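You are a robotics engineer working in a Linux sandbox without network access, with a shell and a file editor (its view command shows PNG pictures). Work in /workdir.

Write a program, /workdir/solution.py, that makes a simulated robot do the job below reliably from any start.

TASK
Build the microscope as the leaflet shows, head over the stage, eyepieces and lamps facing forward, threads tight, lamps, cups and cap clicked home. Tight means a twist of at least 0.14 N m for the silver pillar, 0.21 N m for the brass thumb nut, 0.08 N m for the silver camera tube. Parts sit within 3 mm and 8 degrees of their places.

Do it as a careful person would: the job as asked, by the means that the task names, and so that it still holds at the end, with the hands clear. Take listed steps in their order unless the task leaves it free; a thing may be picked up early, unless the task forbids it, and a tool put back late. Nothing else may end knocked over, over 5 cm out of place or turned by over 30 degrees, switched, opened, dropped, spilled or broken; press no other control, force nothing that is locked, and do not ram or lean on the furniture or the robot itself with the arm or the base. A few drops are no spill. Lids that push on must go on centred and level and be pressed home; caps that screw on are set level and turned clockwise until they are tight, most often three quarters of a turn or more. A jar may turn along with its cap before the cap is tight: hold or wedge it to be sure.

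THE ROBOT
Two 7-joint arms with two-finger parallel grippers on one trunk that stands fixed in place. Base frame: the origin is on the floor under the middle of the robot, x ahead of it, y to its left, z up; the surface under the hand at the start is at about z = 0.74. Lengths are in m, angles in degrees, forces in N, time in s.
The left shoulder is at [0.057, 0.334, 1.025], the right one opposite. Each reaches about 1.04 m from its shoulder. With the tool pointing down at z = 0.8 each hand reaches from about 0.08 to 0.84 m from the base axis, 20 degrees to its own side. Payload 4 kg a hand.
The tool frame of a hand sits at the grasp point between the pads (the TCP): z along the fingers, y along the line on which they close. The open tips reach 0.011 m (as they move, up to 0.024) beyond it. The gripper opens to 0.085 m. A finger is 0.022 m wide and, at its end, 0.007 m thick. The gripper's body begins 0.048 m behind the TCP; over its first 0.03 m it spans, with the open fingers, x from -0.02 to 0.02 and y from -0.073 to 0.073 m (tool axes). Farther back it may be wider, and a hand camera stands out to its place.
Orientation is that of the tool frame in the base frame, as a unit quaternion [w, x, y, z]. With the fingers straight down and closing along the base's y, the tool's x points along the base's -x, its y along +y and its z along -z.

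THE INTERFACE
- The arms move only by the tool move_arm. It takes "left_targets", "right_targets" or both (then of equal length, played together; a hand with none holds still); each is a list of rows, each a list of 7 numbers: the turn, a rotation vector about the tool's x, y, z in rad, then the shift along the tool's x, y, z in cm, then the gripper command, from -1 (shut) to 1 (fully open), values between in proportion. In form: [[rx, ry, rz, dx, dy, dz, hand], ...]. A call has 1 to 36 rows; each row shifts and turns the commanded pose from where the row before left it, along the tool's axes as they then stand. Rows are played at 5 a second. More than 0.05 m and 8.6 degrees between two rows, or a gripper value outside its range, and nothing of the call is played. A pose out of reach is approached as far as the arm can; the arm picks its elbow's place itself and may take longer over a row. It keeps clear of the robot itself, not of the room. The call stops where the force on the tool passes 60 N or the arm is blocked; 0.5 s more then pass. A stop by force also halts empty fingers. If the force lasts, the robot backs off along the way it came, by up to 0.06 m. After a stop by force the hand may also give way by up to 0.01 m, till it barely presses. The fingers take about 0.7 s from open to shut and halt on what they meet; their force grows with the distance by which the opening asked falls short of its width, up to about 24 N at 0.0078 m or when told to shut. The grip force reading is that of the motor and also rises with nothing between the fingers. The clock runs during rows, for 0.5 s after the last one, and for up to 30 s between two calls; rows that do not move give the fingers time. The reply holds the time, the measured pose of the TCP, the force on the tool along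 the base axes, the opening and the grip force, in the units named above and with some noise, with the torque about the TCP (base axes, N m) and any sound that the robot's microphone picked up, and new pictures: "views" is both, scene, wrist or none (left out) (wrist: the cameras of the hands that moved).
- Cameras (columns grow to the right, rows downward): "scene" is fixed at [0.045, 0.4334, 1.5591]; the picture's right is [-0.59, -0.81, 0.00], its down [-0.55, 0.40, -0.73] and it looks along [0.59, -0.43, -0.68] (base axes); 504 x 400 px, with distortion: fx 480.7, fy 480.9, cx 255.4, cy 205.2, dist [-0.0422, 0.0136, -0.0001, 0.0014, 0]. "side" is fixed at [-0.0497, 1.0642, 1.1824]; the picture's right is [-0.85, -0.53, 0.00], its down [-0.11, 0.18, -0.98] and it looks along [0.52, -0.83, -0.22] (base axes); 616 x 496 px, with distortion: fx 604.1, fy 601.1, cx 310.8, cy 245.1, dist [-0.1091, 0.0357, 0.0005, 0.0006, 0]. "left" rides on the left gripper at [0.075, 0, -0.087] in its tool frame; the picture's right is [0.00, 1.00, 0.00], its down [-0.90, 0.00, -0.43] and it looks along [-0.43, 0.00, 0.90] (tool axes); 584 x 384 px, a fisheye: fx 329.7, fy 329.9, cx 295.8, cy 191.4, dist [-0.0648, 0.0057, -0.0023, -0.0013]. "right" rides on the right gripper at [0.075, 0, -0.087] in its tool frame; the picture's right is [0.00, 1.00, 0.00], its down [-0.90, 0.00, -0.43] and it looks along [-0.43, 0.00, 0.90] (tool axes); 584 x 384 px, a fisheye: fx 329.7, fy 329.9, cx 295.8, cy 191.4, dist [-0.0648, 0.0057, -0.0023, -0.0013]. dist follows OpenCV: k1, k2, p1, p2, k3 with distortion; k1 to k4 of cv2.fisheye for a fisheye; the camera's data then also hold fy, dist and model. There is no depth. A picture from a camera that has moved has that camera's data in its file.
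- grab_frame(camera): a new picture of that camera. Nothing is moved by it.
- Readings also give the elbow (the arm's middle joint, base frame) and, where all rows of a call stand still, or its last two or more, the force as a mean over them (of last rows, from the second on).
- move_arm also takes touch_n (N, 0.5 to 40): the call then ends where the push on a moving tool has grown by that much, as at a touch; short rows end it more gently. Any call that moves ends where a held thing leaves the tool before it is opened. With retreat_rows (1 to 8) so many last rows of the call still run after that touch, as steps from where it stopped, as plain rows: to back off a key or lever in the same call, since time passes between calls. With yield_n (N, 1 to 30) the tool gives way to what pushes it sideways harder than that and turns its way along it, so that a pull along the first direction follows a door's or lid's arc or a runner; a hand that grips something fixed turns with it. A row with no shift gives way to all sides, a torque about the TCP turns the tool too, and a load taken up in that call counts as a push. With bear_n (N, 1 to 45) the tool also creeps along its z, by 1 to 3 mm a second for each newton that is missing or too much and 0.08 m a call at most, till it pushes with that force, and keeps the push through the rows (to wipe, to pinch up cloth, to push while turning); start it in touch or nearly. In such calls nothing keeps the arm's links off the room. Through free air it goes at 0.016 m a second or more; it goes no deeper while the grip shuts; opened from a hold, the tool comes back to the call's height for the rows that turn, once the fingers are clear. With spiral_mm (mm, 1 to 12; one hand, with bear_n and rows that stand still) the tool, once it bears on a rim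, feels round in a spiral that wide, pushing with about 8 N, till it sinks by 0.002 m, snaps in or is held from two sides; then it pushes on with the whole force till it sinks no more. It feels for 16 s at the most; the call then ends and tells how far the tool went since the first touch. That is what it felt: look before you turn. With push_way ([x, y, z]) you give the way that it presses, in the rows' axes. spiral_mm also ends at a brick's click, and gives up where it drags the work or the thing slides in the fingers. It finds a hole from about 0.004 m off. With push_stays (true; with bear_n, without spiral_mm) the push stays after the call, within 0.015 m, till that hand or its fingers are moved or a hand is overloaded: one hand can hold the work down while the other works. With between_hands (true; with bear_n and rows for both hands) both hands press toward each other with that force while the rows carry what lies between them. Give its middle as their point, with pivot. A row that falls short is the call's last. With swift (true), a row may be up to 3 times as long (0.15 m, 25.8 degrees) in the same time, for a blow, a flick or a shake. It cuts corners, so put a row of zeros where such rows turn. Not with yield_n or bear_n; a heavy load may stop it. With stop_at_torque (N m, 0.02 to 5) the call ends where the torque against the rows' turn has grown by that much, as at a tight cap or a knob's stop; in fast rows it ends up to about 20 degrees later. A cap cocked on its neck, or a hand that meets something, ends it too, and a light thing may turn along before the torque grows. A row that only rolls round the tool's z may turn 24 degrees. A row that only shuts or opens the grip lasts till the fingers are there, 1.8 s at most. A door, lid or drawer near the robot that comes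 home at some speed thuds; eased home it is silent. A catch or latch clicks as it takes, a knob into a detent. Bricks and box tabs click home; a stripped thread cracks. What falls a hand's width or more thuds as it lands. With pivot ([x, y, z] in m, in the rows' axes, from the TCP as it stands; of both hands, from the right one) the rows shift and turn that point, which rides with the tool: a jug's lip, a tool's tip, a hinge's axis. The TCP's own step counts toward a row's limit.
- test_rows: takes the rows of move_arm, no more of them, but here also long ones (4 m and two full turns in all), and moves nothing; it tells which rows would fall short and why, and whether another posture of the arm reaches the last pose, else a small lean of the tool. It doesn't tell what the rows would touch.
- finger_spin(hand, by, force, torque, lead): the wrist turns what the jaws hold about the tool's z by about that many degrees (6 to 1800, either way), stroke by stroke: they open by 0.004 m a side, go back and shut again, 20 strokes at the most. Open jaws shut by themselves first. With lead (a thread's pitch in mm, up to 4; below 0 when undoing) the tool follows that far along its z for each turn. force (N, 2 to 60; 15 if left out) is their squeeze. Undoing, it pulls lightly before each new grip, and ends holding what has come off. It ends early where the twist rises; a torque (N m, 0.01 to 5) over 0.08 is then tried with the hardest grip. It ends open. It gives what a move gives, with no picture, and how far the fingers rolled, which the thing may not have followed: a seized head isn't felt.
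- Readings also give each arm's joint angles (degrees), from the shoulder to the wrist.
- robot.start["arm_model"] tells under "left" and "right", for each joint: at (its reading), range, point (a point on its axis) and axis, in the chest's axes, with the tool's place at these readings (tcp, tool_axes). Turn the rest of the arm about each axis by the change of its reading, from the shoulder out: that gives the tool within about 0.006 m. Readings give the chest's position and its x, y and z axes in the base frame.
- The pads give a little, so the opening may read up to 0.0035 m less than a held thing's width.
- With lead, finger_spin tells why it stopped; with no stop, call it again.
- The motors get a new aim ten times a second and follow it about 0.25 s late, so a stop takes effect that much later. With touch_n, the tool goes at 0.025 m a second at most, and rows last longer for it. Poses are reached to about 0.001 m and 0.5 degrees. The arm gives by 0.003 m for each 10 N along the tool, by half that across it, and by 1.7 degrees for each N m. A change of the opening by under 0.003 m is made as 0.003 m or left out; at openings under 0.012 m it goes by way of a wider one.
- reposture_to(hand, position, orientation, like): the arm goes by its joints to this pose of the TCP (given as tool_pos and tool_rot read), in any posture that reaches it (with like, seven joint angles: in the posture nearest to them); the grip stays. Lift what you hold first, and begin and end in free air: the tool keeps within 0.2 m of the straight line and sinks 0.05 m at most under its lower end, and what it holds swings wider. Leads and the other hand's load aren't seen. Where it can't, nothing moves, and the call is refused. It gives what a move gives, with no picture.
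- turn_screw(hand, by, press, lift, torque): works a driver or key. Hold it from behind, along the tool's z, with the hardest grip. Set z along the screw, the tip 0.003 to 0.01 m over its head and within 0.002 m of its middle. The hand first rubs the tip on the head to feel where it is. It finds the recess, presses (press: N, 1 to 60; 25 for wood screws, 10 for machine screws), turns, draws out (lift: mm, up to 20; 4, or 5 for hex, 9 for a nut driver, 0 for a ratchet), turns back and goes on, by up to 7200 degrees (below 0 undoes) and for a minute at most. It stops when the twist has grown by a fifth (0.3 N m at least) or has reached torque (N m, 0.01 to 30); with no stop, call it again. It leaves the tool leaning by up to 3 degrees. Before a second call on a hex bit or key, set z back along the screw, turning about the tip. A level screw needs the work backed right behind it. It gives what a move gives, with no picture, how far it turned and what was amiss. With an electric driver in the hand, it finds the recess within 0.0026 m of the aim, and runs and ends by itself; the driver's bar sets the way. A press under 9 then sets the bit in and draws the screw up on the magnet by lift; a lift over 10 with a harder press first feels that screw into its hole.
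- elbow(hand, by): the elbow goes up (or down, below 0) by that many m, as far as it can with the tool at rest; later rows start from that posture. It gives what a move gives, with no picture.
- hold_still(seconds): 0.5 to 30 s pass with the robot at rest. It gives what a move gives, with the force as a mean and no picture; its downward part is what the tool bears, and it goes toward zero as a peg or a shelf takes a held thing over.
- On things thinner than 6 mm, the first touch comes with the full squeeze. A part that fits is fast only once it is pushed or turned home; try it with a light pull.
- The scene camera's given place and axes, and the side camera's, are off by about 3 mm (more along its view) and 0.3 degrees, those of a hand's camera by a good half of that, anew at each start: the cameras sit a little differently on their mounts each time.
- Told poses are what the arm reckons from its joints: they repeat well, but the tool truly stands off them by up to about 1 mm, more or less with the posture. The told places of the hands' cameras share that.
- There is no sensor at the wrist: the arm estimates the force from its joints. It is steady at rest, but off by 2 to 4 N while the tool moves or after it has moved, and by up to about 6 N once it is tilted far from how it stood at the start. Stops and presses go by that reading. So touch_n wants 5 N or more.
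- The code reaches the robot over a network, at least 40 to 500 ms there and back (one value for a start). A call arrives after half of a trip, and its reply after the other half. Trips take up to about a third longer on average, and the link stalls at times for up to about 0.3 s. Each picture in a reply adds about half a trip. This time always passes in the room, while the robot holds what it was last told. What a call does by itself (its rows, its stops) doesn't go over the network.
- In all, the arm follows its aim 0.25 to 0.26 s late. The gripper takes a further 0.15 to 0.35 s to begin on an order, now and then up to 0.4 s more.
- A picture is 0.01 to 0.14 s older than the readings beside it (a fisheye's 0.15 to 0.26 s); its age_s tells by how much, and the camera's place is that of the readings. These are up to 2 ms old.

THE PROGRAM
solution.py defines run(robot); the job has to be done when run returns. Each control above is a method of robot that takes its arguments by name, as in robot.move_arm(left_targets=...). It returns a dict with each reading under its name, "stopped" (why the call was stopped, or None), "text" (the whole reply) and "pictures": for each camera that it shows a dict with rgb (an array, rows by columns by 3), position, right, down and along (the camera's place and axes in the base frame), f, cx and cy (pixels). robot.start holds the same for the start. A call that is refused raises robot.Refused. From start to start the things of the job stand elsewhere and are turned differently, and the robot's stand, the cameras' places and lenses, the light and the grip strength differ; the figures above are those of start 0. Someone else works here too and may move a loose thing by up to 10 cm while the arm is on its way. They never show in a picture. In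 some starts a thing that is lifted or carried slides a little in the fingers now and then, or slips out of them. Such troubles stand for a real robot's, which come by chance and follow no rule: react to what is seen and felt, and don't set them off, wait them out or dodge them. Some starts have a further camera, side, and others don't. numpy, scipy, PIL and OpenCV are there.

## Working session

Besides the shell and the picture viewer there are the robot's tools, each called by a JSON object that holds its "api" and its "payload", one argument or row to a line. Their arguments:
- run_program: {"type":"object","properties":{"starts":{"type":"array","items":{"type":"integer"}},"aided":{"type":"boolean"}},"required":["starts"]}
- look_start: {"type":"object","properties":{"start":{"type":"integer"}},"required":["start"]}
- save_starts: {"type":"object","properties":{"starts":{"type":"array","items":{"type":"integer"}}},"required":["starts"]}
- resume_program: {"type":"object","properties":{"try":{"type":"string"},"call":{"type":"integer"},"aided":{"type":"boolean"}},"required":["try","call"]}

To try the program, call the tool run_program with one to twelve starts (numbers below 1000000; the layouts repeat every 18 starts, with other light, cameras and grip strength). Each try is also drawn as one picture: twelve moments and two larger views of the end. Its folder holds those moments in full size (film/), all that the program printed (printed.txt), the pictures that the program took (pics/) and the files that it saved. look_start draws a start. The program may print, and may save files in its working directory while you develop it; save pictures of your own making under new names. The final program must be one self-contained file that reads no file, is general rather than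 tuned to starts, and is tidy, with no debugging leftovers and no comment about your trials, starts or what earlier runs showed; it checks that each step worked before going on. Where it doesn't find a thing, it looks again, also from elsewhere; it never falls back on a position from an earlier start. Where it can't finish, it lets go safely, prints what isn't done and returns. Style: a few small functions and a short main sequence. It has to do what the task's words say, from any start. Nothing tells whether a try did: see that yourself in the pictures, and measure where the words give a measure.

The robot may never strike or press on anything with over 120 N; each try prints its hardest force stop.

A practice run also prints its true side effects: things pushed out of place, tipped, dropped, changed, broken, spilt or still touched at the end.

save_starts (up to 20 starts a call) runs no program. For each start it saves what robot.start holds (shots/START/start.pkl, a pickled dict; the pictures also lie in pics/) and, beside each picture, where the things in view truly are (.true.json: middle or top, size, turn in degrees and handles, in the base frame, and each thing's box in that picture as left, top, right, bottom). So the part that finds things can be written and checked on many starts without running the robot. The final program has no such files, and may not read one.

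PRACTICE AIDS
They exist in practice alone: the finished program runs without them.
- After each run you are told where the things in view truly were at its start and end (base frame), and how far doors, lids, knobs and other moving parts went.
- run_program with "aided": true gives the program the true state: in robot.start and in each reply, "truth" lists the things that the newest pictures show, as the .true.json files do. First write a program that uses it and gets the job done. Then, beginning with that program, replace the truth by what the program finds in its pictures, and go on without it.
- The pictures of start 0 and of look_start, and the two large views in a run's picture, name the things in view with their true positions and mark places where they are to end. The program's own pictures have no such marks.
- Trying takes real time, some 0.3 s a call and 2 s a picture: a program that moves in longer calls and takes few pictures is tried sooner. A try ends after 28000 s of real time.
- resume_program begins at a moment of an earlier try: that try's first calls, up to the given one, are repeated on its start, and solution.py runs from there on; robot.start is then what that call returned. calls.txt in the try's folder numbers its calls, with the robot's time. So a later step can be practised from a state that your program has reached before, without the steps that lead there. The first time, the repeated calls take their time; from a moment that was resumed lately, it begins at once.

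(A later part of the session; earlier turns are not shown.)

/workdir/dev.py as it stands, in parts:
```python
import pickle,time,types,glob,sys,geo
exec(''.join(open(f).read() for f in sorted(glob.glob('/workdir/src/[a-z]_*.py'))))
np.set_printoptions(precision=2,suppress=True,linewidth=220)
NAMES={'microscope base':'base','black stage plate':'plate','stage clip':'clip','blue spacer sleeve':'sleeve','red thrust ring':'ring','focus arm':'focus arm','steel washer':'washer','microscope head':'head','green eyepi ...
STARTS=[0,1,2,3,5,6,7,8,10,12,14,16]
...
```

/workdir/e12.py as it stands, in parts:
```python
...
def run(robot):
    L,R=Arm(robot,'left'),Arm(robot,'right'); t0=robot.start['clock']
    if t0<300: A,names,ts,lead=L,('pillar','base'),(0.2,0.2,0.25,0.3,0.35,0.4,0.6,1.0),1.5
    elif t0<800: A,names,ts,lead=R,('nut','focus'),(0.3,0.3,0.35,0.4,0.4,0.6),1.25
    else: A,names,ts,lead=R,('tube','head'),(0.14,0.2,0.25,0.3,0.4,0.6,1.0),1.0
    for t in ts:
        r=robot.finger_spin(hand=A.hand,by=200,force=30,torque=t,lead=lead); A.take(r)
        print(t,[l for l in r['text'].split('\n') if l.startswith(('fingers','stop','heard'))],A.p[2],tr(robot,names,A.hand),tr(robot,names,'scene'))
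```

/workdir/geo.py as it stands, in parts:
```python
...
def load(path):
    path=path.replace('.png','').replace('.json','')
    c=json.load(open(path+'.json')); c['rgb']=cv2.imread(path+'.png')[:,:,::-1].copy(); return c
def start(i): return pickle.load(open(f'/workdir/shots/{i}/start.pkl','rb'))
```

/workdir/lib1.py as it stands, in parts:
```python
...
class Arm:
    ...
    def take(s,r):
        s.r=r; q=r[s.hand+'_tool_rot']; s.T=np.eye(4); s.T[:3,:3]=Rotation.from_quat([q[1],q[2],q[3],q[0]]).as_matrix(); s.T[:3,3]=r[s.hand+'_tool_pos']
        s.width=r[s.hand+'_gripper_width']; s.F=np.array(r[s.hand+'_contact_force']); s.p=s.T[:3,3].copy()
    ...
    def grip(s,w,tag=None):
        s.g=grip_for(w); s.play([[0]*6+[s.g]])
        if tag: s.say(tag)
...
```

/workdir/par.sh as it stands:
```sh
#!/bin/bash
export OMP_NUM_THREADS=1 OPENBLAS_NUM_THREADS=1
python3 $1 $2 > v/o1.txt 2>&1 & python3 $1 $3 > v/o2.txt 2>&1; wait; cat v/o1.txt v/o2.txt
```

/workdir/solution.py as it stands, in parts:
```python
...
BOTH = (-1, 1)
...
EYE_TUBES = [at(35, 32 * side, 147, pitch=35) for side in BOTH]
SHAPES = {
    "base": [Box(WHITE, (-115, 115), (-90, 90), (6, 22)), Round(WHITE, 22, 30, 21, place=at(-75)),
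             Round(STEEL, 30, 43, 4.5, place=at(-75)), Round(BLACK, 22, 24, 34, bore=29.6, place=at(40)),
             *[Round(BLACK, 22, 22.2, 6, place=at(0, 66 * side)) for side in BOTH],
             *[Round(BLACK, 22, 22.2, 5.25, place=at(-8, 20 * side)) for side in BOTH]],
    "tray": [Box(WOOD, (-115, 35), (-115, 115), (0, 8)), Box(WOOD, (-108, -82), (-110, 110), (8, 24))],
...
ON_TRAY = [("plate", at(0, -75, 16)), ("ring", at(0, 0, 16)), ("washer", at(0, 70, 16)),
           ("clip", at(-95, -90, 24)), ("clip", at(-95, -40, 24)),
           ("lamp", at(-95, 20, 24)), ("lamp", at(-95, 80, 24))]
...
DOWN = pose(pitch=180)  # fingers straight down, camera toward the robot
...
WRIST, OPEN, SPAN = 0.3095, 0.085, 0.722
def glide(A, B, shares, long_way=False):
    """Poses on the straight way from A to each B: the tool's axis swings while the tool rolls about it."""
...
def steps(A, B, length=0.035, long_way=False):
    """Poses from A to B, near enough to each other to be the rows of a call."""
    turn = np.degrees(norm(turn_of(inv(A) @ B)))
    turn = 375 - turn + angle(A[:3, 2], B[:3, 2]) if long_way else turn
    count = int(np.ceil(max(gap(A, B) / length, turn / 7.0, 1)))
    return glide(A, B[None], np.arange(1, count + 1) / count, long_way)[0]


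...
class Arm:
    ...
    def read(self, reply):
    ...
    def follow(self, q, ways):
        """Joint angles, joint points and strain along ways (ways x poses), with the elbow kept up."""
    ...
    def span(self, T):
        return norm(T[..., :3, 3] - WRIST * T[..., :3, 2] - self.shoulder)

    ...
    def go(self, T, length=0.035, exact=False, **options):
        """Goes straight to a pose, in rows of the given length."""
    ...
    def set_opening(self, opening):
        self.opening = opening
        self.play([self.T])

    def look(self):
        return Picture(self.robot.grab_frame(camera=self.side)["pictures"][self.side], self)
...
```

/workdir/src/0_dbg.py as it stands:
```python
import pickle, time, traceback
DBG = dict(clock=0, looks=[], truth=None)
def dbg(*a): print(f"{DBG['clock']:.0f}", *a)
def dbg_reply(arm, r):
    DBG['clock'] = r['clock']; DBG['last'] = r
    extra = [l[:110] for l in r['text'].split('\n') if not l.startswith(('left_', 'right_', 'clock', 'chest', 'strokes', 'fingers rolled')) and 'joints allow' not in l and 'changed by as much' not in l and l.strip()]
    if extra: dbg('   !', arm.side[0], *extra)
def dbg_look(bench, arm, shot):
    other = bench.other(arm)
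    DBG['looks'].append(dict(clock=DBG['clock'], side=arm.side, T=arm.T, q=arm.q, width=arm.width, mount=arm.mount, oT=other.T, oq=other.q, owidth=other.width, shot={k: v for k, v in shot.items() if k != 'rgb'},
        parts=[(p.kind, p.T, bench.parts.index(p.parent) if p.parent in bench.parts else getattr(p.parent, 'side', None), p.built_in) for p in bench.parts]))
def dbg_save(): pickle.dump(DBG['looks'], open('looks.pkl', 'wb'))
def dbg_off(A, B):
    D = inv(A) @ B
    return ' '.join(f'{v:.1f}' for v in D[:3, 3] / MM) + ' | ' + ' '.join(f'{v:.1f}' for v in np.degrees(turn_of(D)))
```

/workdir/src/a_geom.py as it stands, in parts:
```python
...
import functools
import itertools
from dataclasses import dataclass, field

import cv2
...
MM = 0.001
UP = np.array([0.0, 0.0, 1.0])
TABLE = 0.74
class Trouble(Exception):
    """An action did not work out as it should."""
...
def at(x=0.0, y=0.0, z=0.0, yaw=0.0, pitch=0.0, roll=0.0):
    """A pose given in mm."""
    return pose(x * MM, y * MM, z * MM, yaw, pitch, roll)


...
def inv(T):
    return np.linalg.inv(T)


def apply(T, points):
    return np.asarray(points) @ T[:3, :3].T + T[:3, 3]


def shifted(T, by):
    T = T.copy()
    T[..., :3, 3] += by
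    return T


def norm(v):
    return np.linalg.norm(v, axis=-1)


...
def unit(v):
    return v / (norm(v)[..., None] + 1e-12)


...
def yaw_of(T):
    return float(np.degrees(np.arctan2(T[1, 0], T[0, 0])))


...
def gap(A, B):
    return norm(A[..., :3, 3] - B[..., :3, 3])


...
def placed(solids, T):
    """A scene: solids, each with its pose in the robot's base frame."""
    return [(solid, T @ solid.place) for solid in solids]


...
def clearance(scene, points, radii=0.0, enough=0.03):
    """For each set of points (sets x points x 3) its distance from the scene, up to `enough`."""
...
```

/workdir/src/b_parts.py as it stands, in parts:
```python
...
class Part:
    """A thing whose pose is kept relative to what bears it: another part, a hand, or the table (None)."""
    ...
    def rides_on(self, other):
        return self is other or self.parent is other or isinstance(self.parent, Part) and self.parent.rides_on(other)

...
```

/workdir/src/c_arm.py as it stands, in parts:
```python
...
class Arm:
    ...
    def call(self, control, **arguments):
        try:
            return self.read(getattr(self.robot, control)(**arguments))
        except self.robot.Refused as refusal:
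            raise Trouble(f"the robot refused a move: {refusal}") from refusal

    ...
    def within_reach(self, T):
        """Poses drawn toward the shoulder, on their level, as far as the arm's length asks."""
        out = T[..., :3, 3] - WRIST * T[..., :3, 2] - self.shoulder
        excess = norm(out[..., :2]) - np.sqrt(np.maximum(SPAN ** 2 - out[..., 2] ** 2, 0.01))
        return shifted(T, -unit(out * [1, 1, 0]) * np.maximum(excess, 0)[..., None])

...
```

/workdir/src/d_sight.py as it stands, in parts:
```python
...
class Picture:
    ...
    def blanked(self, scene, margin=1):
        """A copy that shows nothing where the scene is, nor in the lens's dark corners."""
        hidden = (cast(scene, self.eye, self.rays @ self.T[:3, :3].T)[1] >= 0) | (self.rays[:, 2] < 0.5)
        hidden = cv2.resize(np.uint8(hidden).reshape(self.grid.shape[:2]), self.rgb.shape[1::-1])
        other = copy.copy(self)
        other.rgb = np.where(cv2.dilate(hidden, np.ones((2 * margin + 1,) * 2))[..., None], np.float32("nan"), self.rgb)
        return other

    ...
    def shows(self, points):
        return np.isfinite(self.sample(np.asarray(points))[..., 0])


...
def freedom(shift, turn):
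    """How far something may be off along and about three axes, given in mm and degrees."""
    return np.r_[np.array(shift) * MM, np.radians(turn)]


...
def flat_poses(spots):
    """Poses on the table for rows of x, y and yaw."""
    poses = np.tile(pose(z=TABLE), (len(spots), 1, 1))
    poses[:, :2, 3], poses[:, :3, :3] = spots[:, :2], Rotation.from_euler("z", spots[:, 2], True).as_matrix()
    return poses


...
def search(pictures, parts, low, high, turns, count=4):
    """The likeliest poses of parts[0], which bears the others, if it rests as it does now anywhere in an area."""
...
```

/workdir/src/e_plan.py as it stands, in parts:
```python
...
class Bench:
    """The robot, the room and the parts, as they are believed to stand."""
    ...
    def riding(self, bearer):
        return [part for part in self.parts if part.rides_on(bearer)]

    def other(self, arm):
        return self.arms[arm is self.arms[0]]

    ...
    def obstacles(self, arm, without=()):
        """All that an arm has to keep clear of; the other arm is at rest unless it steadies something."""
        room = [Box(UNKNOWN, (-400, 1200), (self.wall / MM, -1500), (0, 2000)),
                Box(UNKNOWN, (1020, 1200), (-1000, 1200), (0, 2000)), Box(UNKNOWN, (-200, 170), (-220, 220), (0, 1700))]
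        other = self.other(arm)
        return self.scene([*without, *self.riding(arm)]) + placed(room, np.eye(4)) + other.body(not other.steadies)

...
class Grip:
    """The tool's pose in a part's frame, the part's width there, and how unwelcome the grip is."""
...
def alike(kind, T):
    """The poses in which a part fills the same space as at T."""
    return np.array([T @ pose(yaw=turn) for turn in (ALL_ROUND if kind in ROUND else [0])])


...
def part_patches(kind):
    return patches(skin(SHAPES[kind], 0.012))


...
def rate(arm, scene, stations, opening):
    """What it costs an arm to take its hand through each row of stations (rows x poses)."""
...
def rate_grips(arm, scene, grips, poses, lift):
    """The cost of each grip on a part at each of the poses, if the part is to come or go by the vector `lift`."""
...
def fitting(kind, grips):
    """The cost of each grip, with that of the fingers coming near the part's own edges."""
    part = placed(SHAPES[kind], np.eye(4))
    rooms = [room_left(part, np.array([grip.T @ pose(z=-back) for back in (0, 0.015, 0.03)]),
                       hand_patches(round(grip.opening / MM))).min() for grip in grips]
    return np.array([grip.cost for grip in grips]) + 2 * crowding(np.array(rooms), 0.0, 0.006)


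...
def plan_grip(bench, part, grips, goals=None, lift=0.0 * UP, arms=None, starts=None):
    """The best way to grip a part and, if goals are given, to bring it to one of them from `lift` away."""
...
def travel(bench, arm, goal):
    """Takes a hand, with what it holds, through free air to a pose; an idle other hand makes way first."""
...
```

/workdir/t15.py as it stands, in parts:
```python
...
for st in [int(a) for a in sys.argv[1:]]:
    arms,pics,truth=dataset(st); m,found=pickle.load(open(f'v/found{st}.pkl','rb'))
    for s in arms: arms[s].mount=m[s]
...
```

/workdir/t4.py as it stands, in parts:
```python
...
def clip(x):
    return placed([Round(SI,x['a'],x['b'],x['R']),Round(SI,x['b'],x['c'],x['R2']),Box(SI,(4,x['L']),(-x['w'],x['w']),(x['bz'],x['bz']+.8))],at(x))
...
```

```bash
cd /workdir && cat > src/f_find.py <<'E'


# ---------------------------------------------------------------- finding the parts

KIT = ["head", "focus arm", "foot", "sleeve", "camera", "nut", "eyepiece", "eyepiece", "cup", "cup", "tube", "cap"]
BORNE = {"tray": ON_TRAY, "foot": [("pillar", at(z=8))]}
TABLE_AREA = np.array([[0.28, -0.7], [1.0, 0.66]])
SEEN = 0.3  # the least agreement with a close picture at which a part counts as being there


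def overview(bench):
    """Pictures of the whole table from both hands."""
    height, pictures = max([1.0] + [part.T[2, 3] + 0.18 for part in bench.parts if part.built_in]), []
    for arm in bench.arms:
        arm.opening, side = 0.0, np.sign(arm.shoulder[1])
        for x, y, tilt in ((0.45, 0.4, 0), (0.53, 0.4, 15), (0.7, 0.4, 25), (0.7, 0.13, 25), (0.53, 0.13, 15), (0.45, 0.13, 0)):
            travel(bench, arm, arm.within_reach(pose(x, side * y, height, 180, tilt) @ DOWN))
            pictures.append(bench.look(arm))
    return pictures


def close_look(bench, point, arms, turns=ALL_ROUND):
    """A picture of a point from near by."""
    aims = np.array([pose(*point, turn, tilt) @ DOWN @ pose(z=-back)
                     for back in (0.1, 0.16, 0.22) for tilt in (0, 20, 40) for turn in turns])
    costs = [rate(arm, bench.obstacles(arm), aims[:, None], 0.0) + 0.5 * (np.arange(len(aims)) // len(turns)) for arm in arms]
    which, k = np.unravel_index(np.argmin(costs), np.shape(costs))
    if np.isinf(costs[which][k]):
        return []
    arms[which].opening = 0.0
    travel(bench, arms[which], aims[k])
    return [bench.look(arms[which])]


def on_table(part, shift=5.0, turn=5.0):
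    """The freedom of a part that rests on the table."""
    return part, pose(*part.T[:3, 3]), freedom((shift, shift, 0), (0, 0, turn))


def best_of(bench, pictures, part, candidates):
    """Fits a part from each candidate pose and leaves it where it agrees best; returns that agreement."""
    group, results = bench.riding(part), []
    around, outline = bench.scene(group), part_patches(part.kind).reshape(-1, 3)
    for T in candidates:
        part.put(T, None)
        near = sorted((p for p in pictures if p.shows(apply(T, outline)).mean() > 0.12), key=lambda p: norm(p.eye - T[:3, 3]))
        results.append((fit(near[:4], group, around, [on_table(part)], reaches=(10, 5)) if near else 0.0, part.T))
    agreement, T = max(results, key=lambda result: result[0])
    part.put(T, None)
    dbg(f"   {part.kind} {T[:2, 3].round(3)} {yaw_of(T):.0f}", np.round(sorted(r[0] for r in results)[::-1][:3], 2))  # DBG
    return agreement


def spot(bench, pictures, kind):
    """Finds a part of the kit, with what it bears, and adds it to the bench; returns the pictures without it."""
    part = Part(kind, pose(z=TABLE))
    group = [part] + [Part(name, part.T @ place, part) for name, place in BORNE.get(kind, [])]
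    bench.parts += group
    if kind == "leaflet":
        T = search(pictures, group, (0.75, -0.4), (0.92, 0.4), [0], count=1)[0]
        candidates = [pose(T[0, 3], y, TABLE) for y in np.arange(-0.3, 0.3, 0.02)]
    else:
        candidates = search(pictures, group, *TABLE_AREA, [0] if kind in ROUND | {"foot"} else ALL_ROUND)
    part.sure = best_of(bench, pictures, part, candidates)
    return [picture.blanked([solid for member in group for solid in member.scene()]) for picture in pictures]


def calibrate(bench, pictures, reaches):
    """Fits all that is known, and the way the cameras sit on the hands, to the pictures."""
    parts = [part for part in bench.parts if part.kind != "leaflet"]
    free = [on_table(part, 3, 2) for part in parts if part.parent is None]
    agreement = fit(pictures, parts, bench.scene(parts), free, bench.arms, reaches)
    dbg(f"calibrate {agreement:.2f}", *[dbg_off(np.eye(4), arm.mount) + ' ;' for arm in bench.arms])  # DBG


def survey(bench):
    """Finds the parts of the kit and the leaflet, and calibrates the cameras on them."""
    pictures = overview(bench)
    unexplained = spot(bench, spot(bench, pictures, "base"), "tray")
    calibrate(bench, pictures, (12, 6, 3))
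    for kind in KIT + ["leaflet"]:
        unexplained = spot(bench, unexplained, kind)
    bench.wall = min([bench.wall] + [part.T[1, 3] - 0.13 for part in bench.parts])
    for arm in bench.arms[::-1]:
        for turns in (range(75, 135, 15), range(240, 300, 15)):
            pictures += close_look(bench, apply(bench.one("base").T, [0, 0, 0.022]), [arm], turns)
    calibrate(bench, pictures, (7, 3))


def sight(bench, pictures, part):
    """Fits a part, and all that it stands on, to new pictures; returns how well it agrees with them."""
    root = next(other for other in bench.parts if other.parent is None and part.rides_on(other))
    group = bench.riding(root)
    swivels = [(other, other.T, freedom((0, 0, 0), (0, 0, 3))) for other in group[1:] if other.kind not in ROUND]
    before = part.T  # DBG
    whole = fit(pictures, group, bench.scene(group), [on_table(root, 4, 3)] + swivels, reaches=(12, 6, 3))
    between = part.T  # DBG
    play = freedom((0.3, 0.3, 2), (0, 0, 3)) if part.built_in and part is not root else freedom((1, 1, 0), (0, 0, 2))
    agreement = fit(pictures, [part], bench.scene([part]), [(part, part.T, play)])
    dbg(f"   sight[{len(DBG['looks']) - 1}] {part.kind} {whole:.2f} {agreement:.2f} :", dbg_off(before, between), ':', dbg_off(between, part.T))  # DBG
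    return agreement


def find_again(bench, part):
    """Looks for a part that is not where it was, first near that place and then all over the table."""
    dbg("find_again", part.kind)  # DBG
    if part.parent is not None and part.parent.kind in BORNE:
        part = part.parent
    last, turns = part.T, [0] if part.kind in ROUND | {"foot"} else ALL_ROUND
    pictures = []
    for area in (last[:2, 3] + [[-0.13], [0.13]], TABLE_AREA):
        if area is TABLE_AREA:
            pictures += overview(bench)
        else:
            for turns_ in (range(90, 180, 15), range(195, 285, 15)):
                pictures += close_look(bench, last[:3, 3] + 0.08 * UP, [arm for arm in bench.arms if not arm.steadies], turns_)
        part.put(pose(*last[:2, 3], TABLE), None)
        group = bench.riding(part)
        unexplained = [picture.blanked(bench.scene(group)[1:]) for picture in pictures]
        if best_of(bench, unexplained, part, search(unexplained, group, *area, turns)) > 0.4:
            return
    raise Trouble(f"the {part.kind} is nowhere to be seen")
E
cat > src/g_job.py <<'E'


# ---------------------------------------------------------------- handling a part

def ease(arm, T, force=7.0, length=0.002):
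    """Goes slowly toward a pose until something is touched; returns how far from it the hand ends."""
    arm.play(steps(arm.T, T, length), touch_n=force)
    return gap(arm.T, T)


def reach_for(bench, part, planner):
    """Brings an open hand before a part and makes sure that the part is there; returns the plan for it."""
    for _ in range(4):
        plan = planner()
        if plan is None:
            return None
        arm, pictures = plan.arm, []
        part.put(plan.start, part.parent)
        arm.opening = plan.grip.opening
        dbg(f"  plan {part.kind} {arm.side} cost {plan.cost:.1f} tilt {np.degrees(np.arccos(-plan.grip.T[2, 2])):.0f} z {(plan.start @ plan.grip.T)[:3, 2].round(2)} x {(plan.start @ plan.grip.T)[:3, 0].round(2)}")  # DBG
        for back in (2 * BACK, BACK):
            travel(bench, arm, arm.within_reach(part.T @ plan.grip.T @ pose(z=-back)))
            pictures.append(bench.look(arm))
            if sight(bench, pictures, part) < SEEN:
                find_again(bench, part)
                break
            if gap(part.T, plan.start) > 0.012:
                break
        else:
            return plan
    raise Trouble(f"the {part.kind} does not stay where it is seen")


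def close_in(arm, tool):
    """Brings the open fingers round a part."""
    arm.go(tool @ pose(z=-BACK), 0.01)
    if ease(arm, tool, length=0.004) > 0.0025:
        raise Trouble(f"the {arm.side} hand met something on its way in")
    arm.go(tool, exact=True)


def grasp(plan, part):
    close_in(plan.arm, part.T @ plan.grip.T)
    plan.arm.set_opening(0.0)
    dbg(f"   grasp w {plan.arm.width / MM:.1f} of {plan.grip.width / MM:.1f} F {plan.arm.force}")  # DBG
    if not -0.007 < plan.arm.width - plan.grip.width < 0.003:
        raise Trouble(f"the fingers did not close on the {part.kind} as they should")


def release(arm):
    """Opens the fingers and draws the hand back."""
    arm.steadies = None
    arm.set_opening(min(arm.width + 0.016, OPEN) if arm.opening == 0 else arm.opening)
    arm.go(arm.T @ pose(z=-BACK), 0.012)


def pick_up(plan, part):
    grasp(plan, part)
    part.put(plan.arm.T @ inv(plan.grip.T), plan.arm)
    plan.arm.go(shifted(plan.arm.T, 0.025 * UP), 0.005)


def fit_in_hand(bench, picture, part):
    """Follows a part that has slid in the fingers."""
    arm, before = part.parent, part.place
    agreement = fit([picture], [part], bench.scene([part]), [(part, arm.T, freedom((2, 0.3, 2), (0.5, 3, 0.5)))], reaches=(12, 6, 3))
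    dbg(f"   in hand[{len(DBG['looks']) - 1}] {agreement:.2f}", dbg_off(np.eye(4), part.place @ inv(before)), f"w {arm.width / MM:.1f}")  # DBG
    if gap(part.place, before) < 0.0015:
        part.place = before


def free_spots(bench, part, keep_clear=()):
    """Upright poses for a part on the table in front of the robot, with room all round."""
    scene = bench.scene(bench.riding(part))[1:] + list(keep_clear)
    facing = yaw_of(bench.one("base").T)
    spots = flat_poses(np.array(list(itertools.product(np.arange(0.36, 0.7, 0.03), np.arange(-0.39, 0.4, 0.03), [facing]))))
    sets = part_patches(part.kind)
    points = sets.reshape(-1, 3) @ spots[:, :3, :3].swapaxes(1, 2) + spots[:, None, :3, 3]
    room = clearance(scene, points, enough=0.08)
    order = np.argsort(norm(spots[:, :2, 3] - [0.48, np.clip(part.T[1, 3], -0.2, 0.2)]) - 4 * room)
    return np.concatenate([alike(part.kind, T)[::2] for T in spots[order[:6]]])


def set_down(bench, arm, part, T):
    travel(bench, arm, shifted(T, 0.025 * UP) @ inv(part.place))
    ease(arm, shifted(T, -0.003 * UP) @ inv(part.place), 5.0)
    part.put(T, None)
    release(arm)
    sight(bench, [bench.look(arm)], part)


def set_aside(bench, part, keep_clear=()):
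    """Moves a part to a free spot, where it is out of the way and easy to take."""
    dbg("set aside", part.kind)  # DBG
    plan = reach_for(bench, part, lambda: plan_grip(bench, part, GRIPS[part.kind], free_spots(bench, part, keep_clear), 0.025 * UP))
    if plan is None:
        raise Trouble(f"no hand can take the {part.kind} where it is")
    pick_up(plan, part)
    set_down(bench, plan.arm, part, plan.goal)


# ---------------------------------------------------------------- the steps of the leaflet

@dataclass
class Seat:
    """Where a part belongs on its bearer, and how it gets there; lengths in mm."""
    kind: str
    bearer: str
    place: np.ndarray
    depth: float  # over this length it slides in or on
    above: float = 0.0  # it is let go this high: to drop the rest, or to stand on the start of its thread
    drops: bool = False
    clicks: bool = False
    lead: float = 0.0
    twist: float = 0.0  # N m, with a margin over what counts as tight
    steady: bool = False  # the other hand holds the head meanwhile
    part: Part = None

    def pose(self, bench):
        return bench.one(self.bearer).T @ self.place


def leaflet():
    """The leaflet's steps, in their order."""
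    return [
        Seat("plate", "base", at(40, 0, 22), 2),
        *[Seat("clip", "base", at(-8, 20 * s, 22), 13) for s in BOTH],
        Seat("pillar", "base", at(-75, 0, 30), 13, above=6, lead=1.5, twist=0.3),
        *[Seat("lamp", "base", at(0, 66 * s, 22), 10, clicks=True) for s in BOTH],
        Seat("sleeve", "base", at(-75, 0, 30), 178),
        Seat("ring", "base", at(-75, 0, 125), 83, above=18, drops=True),
        Seat("focus arm", "base", at(-75, 0, 129), 79),
        Seat("washer", "base", at(-75, 0, 179), 29, above=4.5, drops=True),
        Seat("nut", "base", at(-75, 0, 181.5), 27, above=7.5, lead=1.25, twist=0.33),
        Seat("cap", "base", at(-75, 0, 199), 9, clicks=True),
        Seat("head", "focus arm", at(115, 0, -28), 50),
        Seat("tube", "head", at(-11, 0, 118), 9, above=3.8, lead=1.0, twist=0.2, steady=True),
        Seat("camera", "head", at(-11, 0, 146.5), 20, steady=True),
        *[Seat("eyepiece", "head", mouth @ at(z=-20), 20, steady=True) for mouth in EYE_TUBES],
        *[Seat("cup", "head", mouth @ at(z=24), 6, clicks=True, steady=True) for mouth in EYE_TUBES],
    ]


def workable(bench, B):
    """Whether the hands reach the top of the microscope if its base stands at B."""
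    right, over_pillar = bench.arms[0], B @ at(-75, 0, 275) @ DOWN
    leaning = pose(*over_pillar[:3, 3], 180 + np.degrees(np.arctan2(*(over_pillar[:3, 3] - right.shoulder)[1::-1])), 14) @ DOWN
    by_right = np.array([leaning, B @ at(29, 0, 300) @ DOWN, *[B @ at(100, 32 * s, 300) @ DOWN for s in BOTH]])
    return (right.span(by_right) < SPAN).all() and min(arm.span(over_pillar) for arm in bench.arms) < SPAN


def draw_near(bench):
    """Slides the base along itself toward the robot until the hands reach the top of the microscope."""
    base = bench.one("base")
    for _ in range(3):
        way = -np.sign(base.T[0, 0]) * base.T[:3, 0]
        far = next((d for d in np.arange(0, 0.25, 0.005) if workable(bench, shifted(base.T, d * way))), 0)
        dbg(f"draw near {far:.3f} from", base.T[:2, 3].round(3), f"{yaw_of(base.T):.1f}")  # DBG
        if far == 0:
            return
        track = [shifted(base.T, d * way) for d in np.linspace(0, far + 0.012, 3)]
        swept = [solid for T in track for solid in placed(SHAPES["base"][:1], T)]
        for part in bench.parts:
            if part.parent is None and part.kind in KIT and clearance(swept[1:], apply(part.T, part_patches(part.kind))).min() < 0.012:
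                set_aside(bench, part, swept)
        boss = [Grip(at(-75, yaw=turn) @ grip.T, grip.width, grip.cost) for grip in GRIPS["base"] for turn in ALL_ROUND]
        plan = reach_for(bench, base, lambda: plan_grip(bench, base, boss, shifted(base.T, (far + 0.012) * way)[None]))
        grasp(plan, base)
        plan.arm.go(shifted(plan.arm.T, (far + 0.012) * way), 0.005)
        base.put(plan.arm.T @ inv(plan.grip.T), None)
        release(plan.arm)
        picture = bench.look(plan.arm)
        best_of(bench, [picture], base, [pose(*base.T[:2, 3], TABLE, yaw_of(base.T)) @ at(-75, yaw=turn) @ at(75) for turn in (-6, -3, 0, 3, 6)])


def lower(arm, tool, seat):
    """Lowers a held part onto its seat, feeling for the way in if it stands on a rim; tool(h) is the hand's pose."""
    axis, heard = unit(tool(1)[:3, 3] - tool(0)[:3, 3]), arm.clicks
    arm.go(tool(seat.depth + 3), 0.01, exact=True)
    for attempt in range(3):
        ease(arm, shifted(arm.T, axis * ((tool(seat.above - 3 * (not seat.drops))[:3, 3] - arm.T[:3, 3]) @ axis)), 6.0)
        short = (arm.T[:3, 3] - tool(seat.above)[:3, 3]) @ axis
        dbg(f"   short {short / MM:.1f} F {arm.force}", dbg_off(tool(seat.above), arm.T))  # DBG
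        if short < (0.0035 if seat.clicks else 0.002):
            break
        if attempt == 2:
            raise Trouble(f"the {seat.kind} does not go on")
        arm.play([arm.T] * 5, bear_n=8, spiral_mm=4, push_way=[float(v) for v in -axis @ arm.T[:3, :3]])
    for force in (10, 15, 20, 26):
        if seat.clicks and arm.clicks == heard:
            ease(arm, shifted(arm.T, -0.012 * axis), force, 0.001)
            dbg(f"   press {force} F {arm.force}", dbg_off(tool(0), arm.T))  # DBG
    if seat.clicks and arm.clicks == heard:
        raise Trouble(f"the {seat.kind} does not click")


def put_on(bench, seat, part):
    """Takes a part, brings it over its seat and lets it down there."""
    def planner():
        T = seat.pose(bench) @ at(z=seat.above, yaw=10 * (seat.kind == "focus arm"))
        return plan_grip(bench, part, GRIPS[part.kind], alike(part.kind, T), (seat.depth - seat.above + 12) * MM * T[:3, 2])

    def tool(height):
        return seat.pose(bench) @ at(z=height, yaw=turn) @ inv(part.place)

    plan = reach_for(bench, part, planner)
    if plan is None:
        set_aside(bench, part)
        plan = reach_for(bench, part, planner)
    if plan is None:
        raise Trouble(f"no hand can bring the {part.kind} to its place")
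    arm, bearer, turn = plan.arm, bench.one(seat.bearer), yaw_of(inv(seat.pose(bench)) @ plan.goal)
    pick_up(plan, part)
    travel(bench, arm, tool(seat.depth + 12))
    picture = bench.look(arm)
    fit_in_hand(bench, picture, part)
    sight(bench, [picture], bearer)
    lower(arm, tool, seat)
    part.put(seat.pose(bench) @ at(z=seat.above * (not seat.drops), yaw=turn), bearer)
    part.built_in, seat.part = True, part
    release(arm)
    sight(bench, [bench.look(arm)], part)
    dbg("  seated", dbg_off(seat.pose(bench), part.T))  # DBG


def steady(bench, arm):
    """Has an arm take hold of the head, bring it exactly over the stage, and keep it there."""
    head = bench.one("head")
    if not arm.steadies:
        plan = reach_for(bench, head, lambda: plan_grip(bench, head, HEAD_HOLDS, arms=[arm]))
        if plan is None:
            raise Trouble(f"the {arm.side} hand cannot hold the head")
        grasp(plan, head)
        arm.steadies = head
        by = inv(head.T) @ bench.one("base").T @ at(40, 0, 101)
        dbg("   steady", dbg_off(np.eye(4), by))  # DBG
        arm.go(head.T @ shifted(by, [0, 0, -by[2, 3]]) @ inv(head.T) @ arm.T, 0.002)
        head.parent.place, head.place = at(-75, 0, 129), at(115, 0, -28)


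def tighten(bench, seat):
    """Screws a part down from above until a second try turns it no further."""
    part = seat.part
    upright = [grip for grip in GRIPS[part.kind] if grip.T[2, 2] < -0.999]
    plan = reach_for(bench, part, lambda: plan_grip(bench, part, upright))
    if plan is None:
        raise Trouble(f"no hand reaches the {part.kind} from above")
    arm, rolled = plan.arm, 0
    close_in(arm, part.T @ plan.grip.T)
    while rolled < 360 * (seat.above / seat.lead + 3):
        reply = arm.call("finger_spin", hand=arm.side, by=720, force=30, torque=seat.twist, lead=seat.lead)
        dbg("   spin", {k: v for k, v in reply.items() if not k.startswith(("left", "right", "chest", "text", "pict", "truth"))}, f"z {arm.T[2, 3] / MM:.1f}")  # DBG
        now = float(re.search(r"fingers rolled: *(-?[\d.]+)", reply["text"])[1])
        rolled += max(now, 90)
        if now < 12 and "torque asked" in reply["text"]:
            break
    else:
        raise Trouble(f"the {part.kind} does not get tight")
    part.put(seat.pose(bench), part.parent)
    arm.opening = arm.width
    release(arm)
    sight(bench, [bench.look(arm)], part)
    dbg("  tight", dbg_off(seat.pose(bench), part.T))  # DBG


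def build_in(bench, seat):
    dbg("STEP", seat.kind)  # DBG
    if seat.steady and not seat.lead:
        steady(bench, bench.arms[1])
    part = next(part for part in bench.all(seat.kind) if not part.built_in)
    put_on(bench, seat, part)
    if seat.lead:
        if seat.steady:
            steady(bench, bench.arms[1])
        tighten(bench, seat)
    if seat.kind == "nut":
        arm = bench.one("focus arm")
        best = max(((arm.put(seat.pose(bench) @ at(0, 0, -52.5, t), arm.parent), sight(bench, [bench.look(bench.arms[0])], arm), arm.T)[1:] for t in (4,)), key=lambda r: r[0])  # DBG


def withdraw(bench):
    for arm in bench.arms:
        if arm.steadies:
            release(arm)
            sight(bench, [bench.look(arm)], bench.one("head"))
            dbg("head", dbg_off(bench.one("base").T @ at(40, 0, 101), bench.one("head").T))  # DBG
        travel(bench, arm, arm.rest)


def run(robot):
    bench = Bench(robot)
    try:
        survey(bench)
        bench.one("base").built_in = True
        draw_near(bench)
        for seat in leaflet():
            build_in(bench, seat)
        withdraw(bench)
    except Exception:  # DBG
        dbg(traceback.format_exc()); print(traceback.format_exc()[-300:])  # DBG
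    dbg_save()  # DBG
E
python3 - <<'E'
p='/workdir/src/g_job.py'; s=open(p).read()
a=s.index('    if seat.kind == "nut":\n'); b=s.index('def withdraw')
s=s[:a]+'\n\n'+s[b:]
open(p,'w').write(s)
p='/workdir/src/a_geom.py'; s=open(p).read()
s=s.replace("import itertools\n","import itertools\nimport re\n")
open(p,'w').write(s)
p='/workdir/src/0_dbg.py'; s=open(p).read()
s=s.replace('''def dbg(*a): print(f"{DBG['clock']:.0f}", *a)''','''def dbg(*a):
    with open('log.txt', 'a') as f: print(f"{DBG['clock']:.0f}", *a, file=f)''')
open(p,'w').write(s)
E
cat > build.sh <<'E'
#!/bin/bash
# build.sh [final]
cd /workdir
if [ "$1" = final ]; then cat src/[a-z]_*.py | grep -v '# DBG' > solution.py; else cat src/0_dbg.py src/[a-z]_*.py > solution.py; fi
python3 -c "import ast;ast.parse(open('/workdir/solution.py').read())" && wc -l solution.py
E
chmod +x build.sh; ./build.sh
sed -i "s#sorted(glob.glob('/workdir/src/\[a-z\]_\*.py'))))#sorted(glob.glob('/workdir/src/[0a-z]_*.py'))))\ndef dbg(*a): print(*a)#" dev.py; head -4 dev.py
cat > t16.py <<'E'
from dev import *
# offline planner test on found layouts
class Fake:
    Refused=KeyError
for st in [int(a) for a in sys.argv[1:]]:
    t0=time.time(); R=Fake(); R.start=geo.start(st); b=Bench(R); _,found=pickle.load(open(f'v/found{st}.pkl','rb'))
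    for k,T in found:
        if k=='leaflet':
            if not 0.82<T[0,3]<0.86: T=pose(0.845,b.one('base').T[1,3],TABLE)
        b.parts.append(Part(k,T))
    b.wall=min([b.wall]+[p.T[1,3]-0.13 for p in b.parts]); base=b.one('base')
    way=-np.sign(base.T[0,0])*base.T[:3,0]; far=next(d for d in np.arange(0,.25,.005) if workable(b,shifted(base.T,d*way)))
    boss=[Grip(at(-75,yaw=t)@g.T,g.width,g.cost) for g in GRIPS['base'] for t in ALL_ROUND]
    p=plan_grip(b,base,boss,shifted(base.T,(far+.012)*way)[None]); line=f'{st} drag {far:.3f} {p and round(p.cost,1)}'
    if far: base.put(shifted(base.T,(far+.012)*way),None)
    def say(p): return 'NONE' if p is None else f'{p.arm.side[0]}{np.degrees(np.arccos(-p.grip.T[2,2])):.0f}/{p.cost:.0f}'
    def hold():
        L=b.arms[1]; h=b.one('head'); p=plan_grip(b,h,HEAD_HOLDS,arms=[L])
        if p:
            L.T=h.T@p.grip.T; L.q=L.follow(L.rest_joints,glide(L.rest,L.T[None],np.linspace(.1,1,12)))[0][0,-1]; L.steadies=h; L.width=.056
        return ' HOLD '+say(p)
    for seat in leaflet():
        part=next(p for p in b.all(seat.kind) if not p.built_in)
        T=seat.pose(b)@at(z=seat.above)
        p=plan_grip(b,part,GRIPS[part.kind],alike(part.kind,T),(seat.depth-seat.above+12)*MM*T[:3,2]); line+=f' {seat.kind[:3]} '+say(p)
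        if p is None:
            p=plan_grip(b,part,GRIPS[part.kind],free_spots(b,part),0.025*UP); line+='>'+say(p)
            if p:
                part.put(p.goal,None); p=plan_grip(b,part,GRIPS[part.kind],alike(part.kind,T),(seat.depth-seat.above+12)*MM*T[:3,2]); line+='>'+say(p)
        part.put(seat.pose(b),b.one(seat.bearer)); part.built_in=True
        if seat.kind=='tube': line+=hold()
        if seat.lead: line+='+'+say(plan_grip(b,part,[g for g in GRIPS[part.kind] if g.T[2,2]<-.999]))
    print(line,round(time.time()-t0),flush=True)
E
./par.sh t16.py "0 1 2 3 5 6" "7 8 10 12 14 16"
```

```text
1410 solution.py
import pickle,time,types,glob,sys,geo
exec(''.join(open(f).read() for f in sorted(glob.glob('/workdir/src/[0a-z]_*.py'))))
def dbg(*a): print(*a)
np.set_printoptions(precision=2,suppress=True,linewidth=220)
0 drag 0.000 0.4 pla r0/1 cli r15/1 cli r15/1 pil l15/0+l0/0 lam r45/2 lam r45/2 sle l45/2 rin r0/1 foc l0/0 was r0/1 nut r0/1+l0/1 cap l15/2 hea l0/1 tub l15/0 HOLD l75/2+r0/0 cam r15/1 eye r30/1 eye r45/1 cup r30/4 cup r45/4 5
1 drag 0.050 0.8 pla r0/1 cli r15/1 cli r0/1 pil l30/1+r0/0 lam r45/3 lam r0/5 sle r45/2 rin r0/1 foc r15/0 was r0/1 nut r0/1+r0/1 cap r0/1 hea l0/2 tub l30/1 HOLD l75/2+r0/0 cam r15/1 eye r45/2 eye r30/1 cup r30/3 cup r30/3 5
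2 drag 0.040 0.5 pla r0/1 cli r15/0 cli r15/1 pil l15/0+l0/0 lam l45/2 lam l45/4 sle l45/2 rin r20/2 foc l0/1 was r10/2 nut l0/1+l0/1 cap r15/2 hea l0/1 tub l15/0 HOLD l75/2+r0/1 cam r15/1 eye r30/1 eye r45/1 cup r30/3 cup r45/4 4
3 drag 0.060 1.2 pla r0/1 cli r15/1 cli r15/1 pil l15/0+l0/0 lam l45/3 lam r0/5 sle l45/2 rin r0/1 foc l0/0 was r0/1 nut r15/2+l0/1 cap l0/1 hea l0/1 tub l15/0 HOLD l75/2+r0/0 cam r15/1 eye r45/1 eye r45/1 cup r45/4 cup r45/4 4
5 drag 0.025 0.4 pla r0/1 cli r15/1 cli r15/1 pil l15/0+l0/0 lam r15/4 lam l45/4 sle l45/2 rin l20/2 foc l0/0 was r10/2 nut r15/2+l0/1 cap r15/2 hea l0/3 tub l15/0 HOLD l75/2+r0/1 cam r15/1 eye r30/1 eye r30/1 cup r30/3 cup r30/4 4
6 drag 0.010 0.4 pla r0/1 cli r0/1 cli r0/1 pil l30/1+r0/0 lam r45/2 lam r45/2 sle l45/2 rin r0/1 foc r0/1 was r0/1 nut r15/2+r0/1 cap r0/1 hea NONE>l0/1>r0/1 tub l30/1 HOLD l75/2+r0/0 cam r15/0 eye r45/2 eye r45/2 cup r45/4 cup r45/4 5
7 drag 0.025 0.6 pla r0/1 cli r15/1 cli r15/1 pil l30/1+r0/0 lam r45/2 lam r45/3 sle r45/2 rin r0/1 foc r0/1 was r0/1 nut r30/3+r0/1 cap r0/2 hea NONE>l0/1>r0/1 tub l15/1 HOLD l75/2+r0/0 cam r15/0 eye r45/1 eye r30/1 cup r30/4 cup r30/3 6
8 drag 0.000 0.3 pla r0/1 cli r15/1 cli r15/1 pil l30/1+r0/0 lam r45/4 lam r15/5 sle r45/2 rin r0/1 foc r0/1 was r0/1 nut r15/1+r0/1 cap r0/1 hea l0/2 tub l30/1 HOLD l75/3+r0/0 cam r0/0 eye r30/1 eye r30/1 cup r30/3 cup r15/3 4
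10 drag 0.040 0.7 pla r0/1 cli r15/0 cli r0/1 pil l15/0+l0/0 lam r15/4 lam l45/3 sle l45/2 rin r10/2 foc l0/0 was r10/1 nut r15/2+l0/1 cap l15/2 hea l0/2 tub l15/0 HOLD l75/2+r0/0 cam r15/0 eye r45/1 eye r30/1 cup r30/4 cup NONE>NONE 5
12 drag 0.005 0.4 pla r0/1 cli r15/1 cli r15/1 pil r30/1+r0/0 lam r45/2 lam r45/2 sle r45/2 rin r0/1 foc r15/1 was r0/1 nut r0/1+r0/1 cap r0/1 hea NONE>NONE tub r15/0 HOLD l75/2+r0/0 cam r30/1 eye r30/1 eye r30/1 cup r30/3 cup r30/4 5
14 drag 0.015 0.3 pla r0/1 cli r15/0 cli r15/1 pil l15/0+l0/0 lam l45/2 lam l45/4 sle l45/2 rin l20/2 foc l0/1 was r10/2 nut l15/2+l0/1 cap r15/2 hea l0/1 tub l15/0 HOLD l75/2+r0/1 cam r15/1 eye r30/1 eye r30/1 cup r30/3 cup r30/3 5
16 drag 0.035 0.6 pla r0/1 cli r15/1 cli r15/1 pil l15/0+l0/0 lam r15/4 lam l45/3 sle l45/2 rin r10/1 foc l0/0 was r10/1 nut l0/1+l0/1 cap NONE>NONE hea l0/2 tub l30/1 HOLD l75/2+r0/0 cam r15/0 eye r45/1 eye r45/1 cup r45/4 cup r30/4 5
```

```bash
cd /workdir && cat > t17.py <<'E'
from dev import *
class Fake: Refused=KeyError
R=Fake(); R.start=geo.start(12); b=Bench(R); _,found=pickle.load(open(f'v/found12.pkl','rb'))
for k,T in found:
    if k in('head','base','tube','leaflet'): b.parts.append(Part(k,T)); print(k,T[:2,3],yaw_of(T))
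h=b.one('head'); G=GRIPS['head']+HEAD_HOLDS
own=fitting('head',G); print(own[:6]); print(own[6:-8].reshape(3,24)); print(own[-8:])
L=b.arms[1]; c=rate_grips(L,b.obstacles(L,[h]),G,h.T[None],0.025*UP)[:,0]; print(c[:6]); print(c[6:-8].reshape(3,24)); print(c[-8:])
E
python3 t17.py
```

```text
base [ 0.59 -0.09] -177.25621989343054
leaflet [ 0.87 -0.19] 3.8453779724590778
head [0.83 0.14] -82.12499738089554
tube [0.57 0.19] 0.004281537329435487
[ inf  inf 0.68 0.68  inf  inf]
[[ inf  inf  inf  inf  inf  inf  inf  inf  inf  inf  inf  inf  inf  inf  inf  inf  inf  inf  inf  inf  inf  inf  inf  inf]
 [ inf  inf  inf  inf  inf  inf 5.48  inf  inf  inf  inf  inf  inf  inf  inf  inf  inf  inf 5.48  inf  inf  inf  inf  inf]
 [4.35 4.75 4.59 5.07 5.47 5.29 4.58 5.29 5.47 5.07 4.59 4.75 4.35 4.75 4.59 5.07 5.47 5.29 4.58 5.29 5.47 5.07 4.59 4.75]]
[1.66 2.33 1.96 2.63 1.66 2.33 1.96 2.63]
[inf inf inf inf inf inf]
[[ inf  inf  inf  inf  inf  inf  inf  inf  inf  inf  inf  inf  inf 0.56 0.87 0.31 0.46 0.41  inf 1.7  0.54  inf  inf  inf]
 [ inf  inf  inf  inf  inf  inf  inf  inf  inf  inf  inf  inf  inf 0.79 2.86 0.88 1.51 2.52  inf 5.05 0.74  inf  inf  inf]
 [ inf  inf  inf  inf  inf  inf  inf  inf  inf  inf  inf  inf  inf 2.86  inf  inf  inf  inf  inf  inf  inf  inf  inf  inf]]
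[ inf  inf 0.77  inf  inf  inf  inf  inf]
```

{"api": "run_program", "payload": {
  "starts": [0,3,8]
}}

```text
start 0: the program ran to its end; ended at 112 s after 59 calls; force stops 0; side effects: none; picture: runs/020_start0/film.png
truly, at the start (base frame, m): microscope base middle [0.501, -0.031, 0.761], turned 93.0 degrees; black stage plate middle [0.65, -0.223, 0.759], turned -71.0 degrees; stage clip middle [0.716, -0.184, 0.768], turned -71.0 degrees; stage clip middle [0.732, -0.232, 0.768], turned -71.0 degrees; blue spacer sleeve middle [0.744, 0.355, 0.787], turned 81.0 degrees; red thrust ring middle [0.674, -0.294, 0.758], turned -71.0 degrees; focus arm middle [0.608, 0.17, 0.765], turned 76.0 degrees; steel washer middle [0.696, -0.36, 0.757], turned -71.0 degrees; microscope head middle [0.588, 0.334, 0.818], turned 48.0 degrees; green eyepiece camera middle [0.5, -0.282, 0.766], turned 91.0 degrees; eyepiece middle [0.734, -0.087, 0.765], turned 110.0 degrees; eyepiece middle [0.542, -0.188, 0.765], turned 4.0 degrees; spot lamp middle [0.76, -0.285, 0.805], turned -71.0 degrees; spot lamp middle [0.78, -0.342, 0.805], turned -71.0 degrees; silver pillar middle [0.704, 0.032, 0.837], turned -125.0 degrees; brass thumb nut middle [0.565, -0.395, 0.747], turned 177.0 degrees
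truly, at the end (base frame, m): microscope base middle [0.501, -0.031, 0.761], turned 93.0 degrees; black stage plate middle [0.65, -0.223, 0.759], turned -71.0 degrees; stage clip middle [0.716, -0.184, 0.768], turned -71.0 degrees; stage clip middle [0.732, -0.232, 0.768], turned -71.0 degrees; blue spacer sleeve middle [0.744, 0.355, 0.787], turned 81.0 degrees; red thrust ring middle [0.674, -0.294, 0.758], turned -71.0 degrees; focus arm middle [0.608, 0.17, 0.765], turned 76.0 degrees; steel washer middle [0.696, -0.36, 0.757], turned -71.0 degrees; microscope head middle [0.588, 0.334, 0.818], turned 48.0 degrees; green eyepiece camera middle [0.5, -0.282, 0.766], turned 91.0 degrees; eyepiece middle [0.734, -0.087, 0.765], turned 110.0 degrees; eyepiece middle [0.542, -0.188, 0.765], turned 4.0 degrees; spot lamp middle [0.76, -0.285, 0.805], turned -71.0 degrees; spot lamp middle [0.78, -0.342, 0.805], turned -71.0 degrees; silver pillar middle [0.704, 0.032, 0.837], turned -125.0 degrees; brass thumb nut middle [0.565, -0.395, 0.747], turned 177.0 degrees
~~^^^^^^^^^^^^^^^^^^^^^^^^^^^^^
  File "solution.py", line 983, in travel
    travel(bench, other, other.rest)
    ~~~~~~^^^^^^^^^^^^^^^^^^^^^^^^^^
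  File "solution.py", line 987, in travel
    raise Trouble(f"the {arm.side} arm finds no free way")
<run_path>.Trouble: the left arm finds no free way

start 3: the program ran to its end; ended at 150 s after 83 calls; force stops 0; side effects: sc base is still touched; picture: runs/020_start3/film.png
truly, at the start (base frame, m): microscope base middle [0.608, 0.005, 0.761], turned -94.0 degrees; black stage plate middle [0.666, -0.176, 0.759], turned -90.0 degrees; stage clip middle [0.741, -0.161, 0.768], turned -90.0 degrees; stage clip middle [0.741, -0.211, 0.768], turned -90.0 degrees; blue spacer sleeve middle [0.87, 0.197, 0.787], turned -118.0 degrees; red thrust ring middle [0.666, -0.251, 0.758], turned -90.0 degrees; focus arm middle [0.57, 0.198, 0.765], turned -89.0 degrees; steel washer middle [0.666, -0.321, 0.757], turned -90.0 degrees; microscope head middle [0.465, 0.313, 0.818], turned -114.0 degrees; green eyepiece camera middle [0.454, -0.406, 0.766], turned -113.0 degrees; eyepiece middle [0.585, -0.507, 0.765], turned -40.0 degrees; eyepiece middle [0.496, -0.28, 0.765], turned -111.0 degrees; spot lamp middle [0.751, -0.271, 0.805], turned -90.0 degrees; spot lamp middle [0.751, -0.331, 0.805], turned -90.0 degrees; silver pillar middle [0.731, 0.182, 0.837], turned -74.0 degrees; brass thumb nut middle [0.761, -0.477, 0.747], turned -7.0 degrees
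truly, at the end (base frame, m): microscope base middle [0.545, 0.007, 0.761], turned -95.0 degrees; black stage plate middle [0.666, -0.176, 0.759], turned -90.0 degrees; stage clip middle [0.741, -0.161, 0.768], turned -90.0 degrees; stage clip middle [0.741, -0.211, 0.768], turned -90.0 degrees; blue spacer sleeve middle [0.87, 0.197, 0.787], turned -118.0 degrees; red thrust ring middle [0.666, -0.251, 0.758], turned -90.0 degrees; focus arm middle [0.57, 0.198, 0.765], turned -89.0 degrees; steel washer middle [0.666, -0.321, 0.757], turned -90.0 degrees; microscope head middle [0.465, 0.313, 0.818], turned -114.0 degrees; green eyepiece camera middle [0.454, -0.406, 0.766], turned -113.0 degrees; eyepiece middle [0.585, -0.507, 0.765], turned -40.0 degrees; eyepiece middle [0.496, -0.28, 0.765], turned -111.0 degrees; spot lamp middle [0.751, -0.271, 0.805], turned -90.0 degrees; spot lamp middle [0.751, -0.331, 0.805], turned -90.0 degrees; silver pillar middle [0.731, 0.182, 0.837], turned -74.0 degrees; brass thumb nut middle [0.761, -0.477, 0.747], turned -7.0 degrees
solution.py:1132: RuntimeWarning: invalid value encountered in arccos
  dbg(f"  plan {part.kind} {arm.side} cost {plan.cost:.1f} tilt {np.degrees(np.arccos(-plan.grip.T[2, 2])):.0f} z {(plan.start @ plan.grip.T)[:3, 2].round(2)} x {(plan.start @ plan.grip.T)[:3, 0].round(2)}")  # DBG
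.arm.T, (far + 0.012) * way), 0.005)
    ~~~~~~~~~~~^^^^^^^^^^^^^^^^^^^^^^^^^^^^^^^^^^^^^^^^^^^^^^^^^
  File "solution.py", line 502, in go
    raise Trouble(f"the {self.side} hand did not get where it should: {reply['stopped']}")
<run_path>.Trouble: the right hand did not get where it should: None

start 8: the program ran to its end; ended at 68 s after 46 calls; force stops 0; side effects: none; picture: runs/020_start8/film.png
truly, at the start (base frame, m): microscope base middle [0.555, -0.113, 0.761], turned -81.0 degrees; black stage plate middle [0.663, -0.29, 0.759], turned -90.0 degrees; stage clip middle [0.738, -0.275, 0.768], turned -90.0 degrees; stage clip middle [0.738, -0.325, 0.768], turned -90.0 degrees; blue spacer sleeve middle [0.715, 0.283, 0.787], turned -164.0 degrees; red thrust ring middle [0.663, -0.365, 0.758], turned -90.0 degrees; focus arm middle [0.642, 0.055, 0.765], turned 89.0 degrees; steel washer middle [0.663, -0.435, 0.757], turned -90.0 degrees; microscope head middle [0.531, 0.172, 0.818], turned 70.0 degrees; green eyepiece camera middle [0.563, -0.45, 0.766], turned -161.0 degrees; eyepiece middle [0.655, -0.523, 0.765], turned 155.0 degrees; eyepiece middle [0.813, -0.346, 0.765], turned -10.0 degrees; spot lamp middle [0.748, -0.385, 0.805], turned -90.0 degrees; spot lamp middle [0.748, -0.445, 0.805], turned -90.0 degrees; silver pillar middle [0.787, 0.063, 0.837], turned -82.0 degrees; brass thumb nut middle [0.761, -0.152, 0.747], turned 49.0 degrees
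truly, at the end (base frame, m): microscope base middle [0.555, -0.113, 0.761], turned -81.0 degrees; black stage plate middle [0.663, -0.29, 0.759], turned -90.0 degrees; stage clip middle [0.738, -0.275, 0.768], turned -90.0 degrees; stage clip middle [0.738, -0.325, 0.768], turned -90.0 degrees; blue spacer sleeve middle [0.715, 0.283, 0.787], turned -164.0 degrees; red thrust ring middle [0.663, -0.365, 0.758], turned -90.0 degrees; focus arm middle [0.642, 0.055, 0.765], turned 89.0 degrees; steel washer middle [0.663, -0.435, 0.757], turned -90.0 degrees; microscope head middle [0.531, 0.172, 0.818], turned 70.0 degrees; green eyepiece camera middle [0.563, -0.45, 0.766], turned -161.0 degrees; eyepiece middle [0.655, -0.523, 0.765], turned 155.0 degrees; eyepiece middle [0.813, -0.346, 0.765], turned -10.0 degrees; spot lamp middle [0.748, -0.385, 0.805], turned -90.0 degrees; spot lamp middle [0.748, -0.445, 0.805], turned -90.0 degrees; silver pillar middle [0.787, 0.063, 0.837], turned -82.0 degrees; brass thumb nut middle [0.761, -0.152, 0.747], turned 49.0 degrees
^^^^^^^^^^^^^^^^^^^^
  File "solution.py", line 1021, in close_look
    travel(bench, arms[which], aims[k])
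    ~~~~~~^^^^^^^^^^^^^^^^^^^^^^^^^^^^^
  File "solution.py", line 987, in travel
    raise Trouble(f"the {arm.side} arm finds no free way")
<run_path>.Trouble: the left arm finds no free way
```

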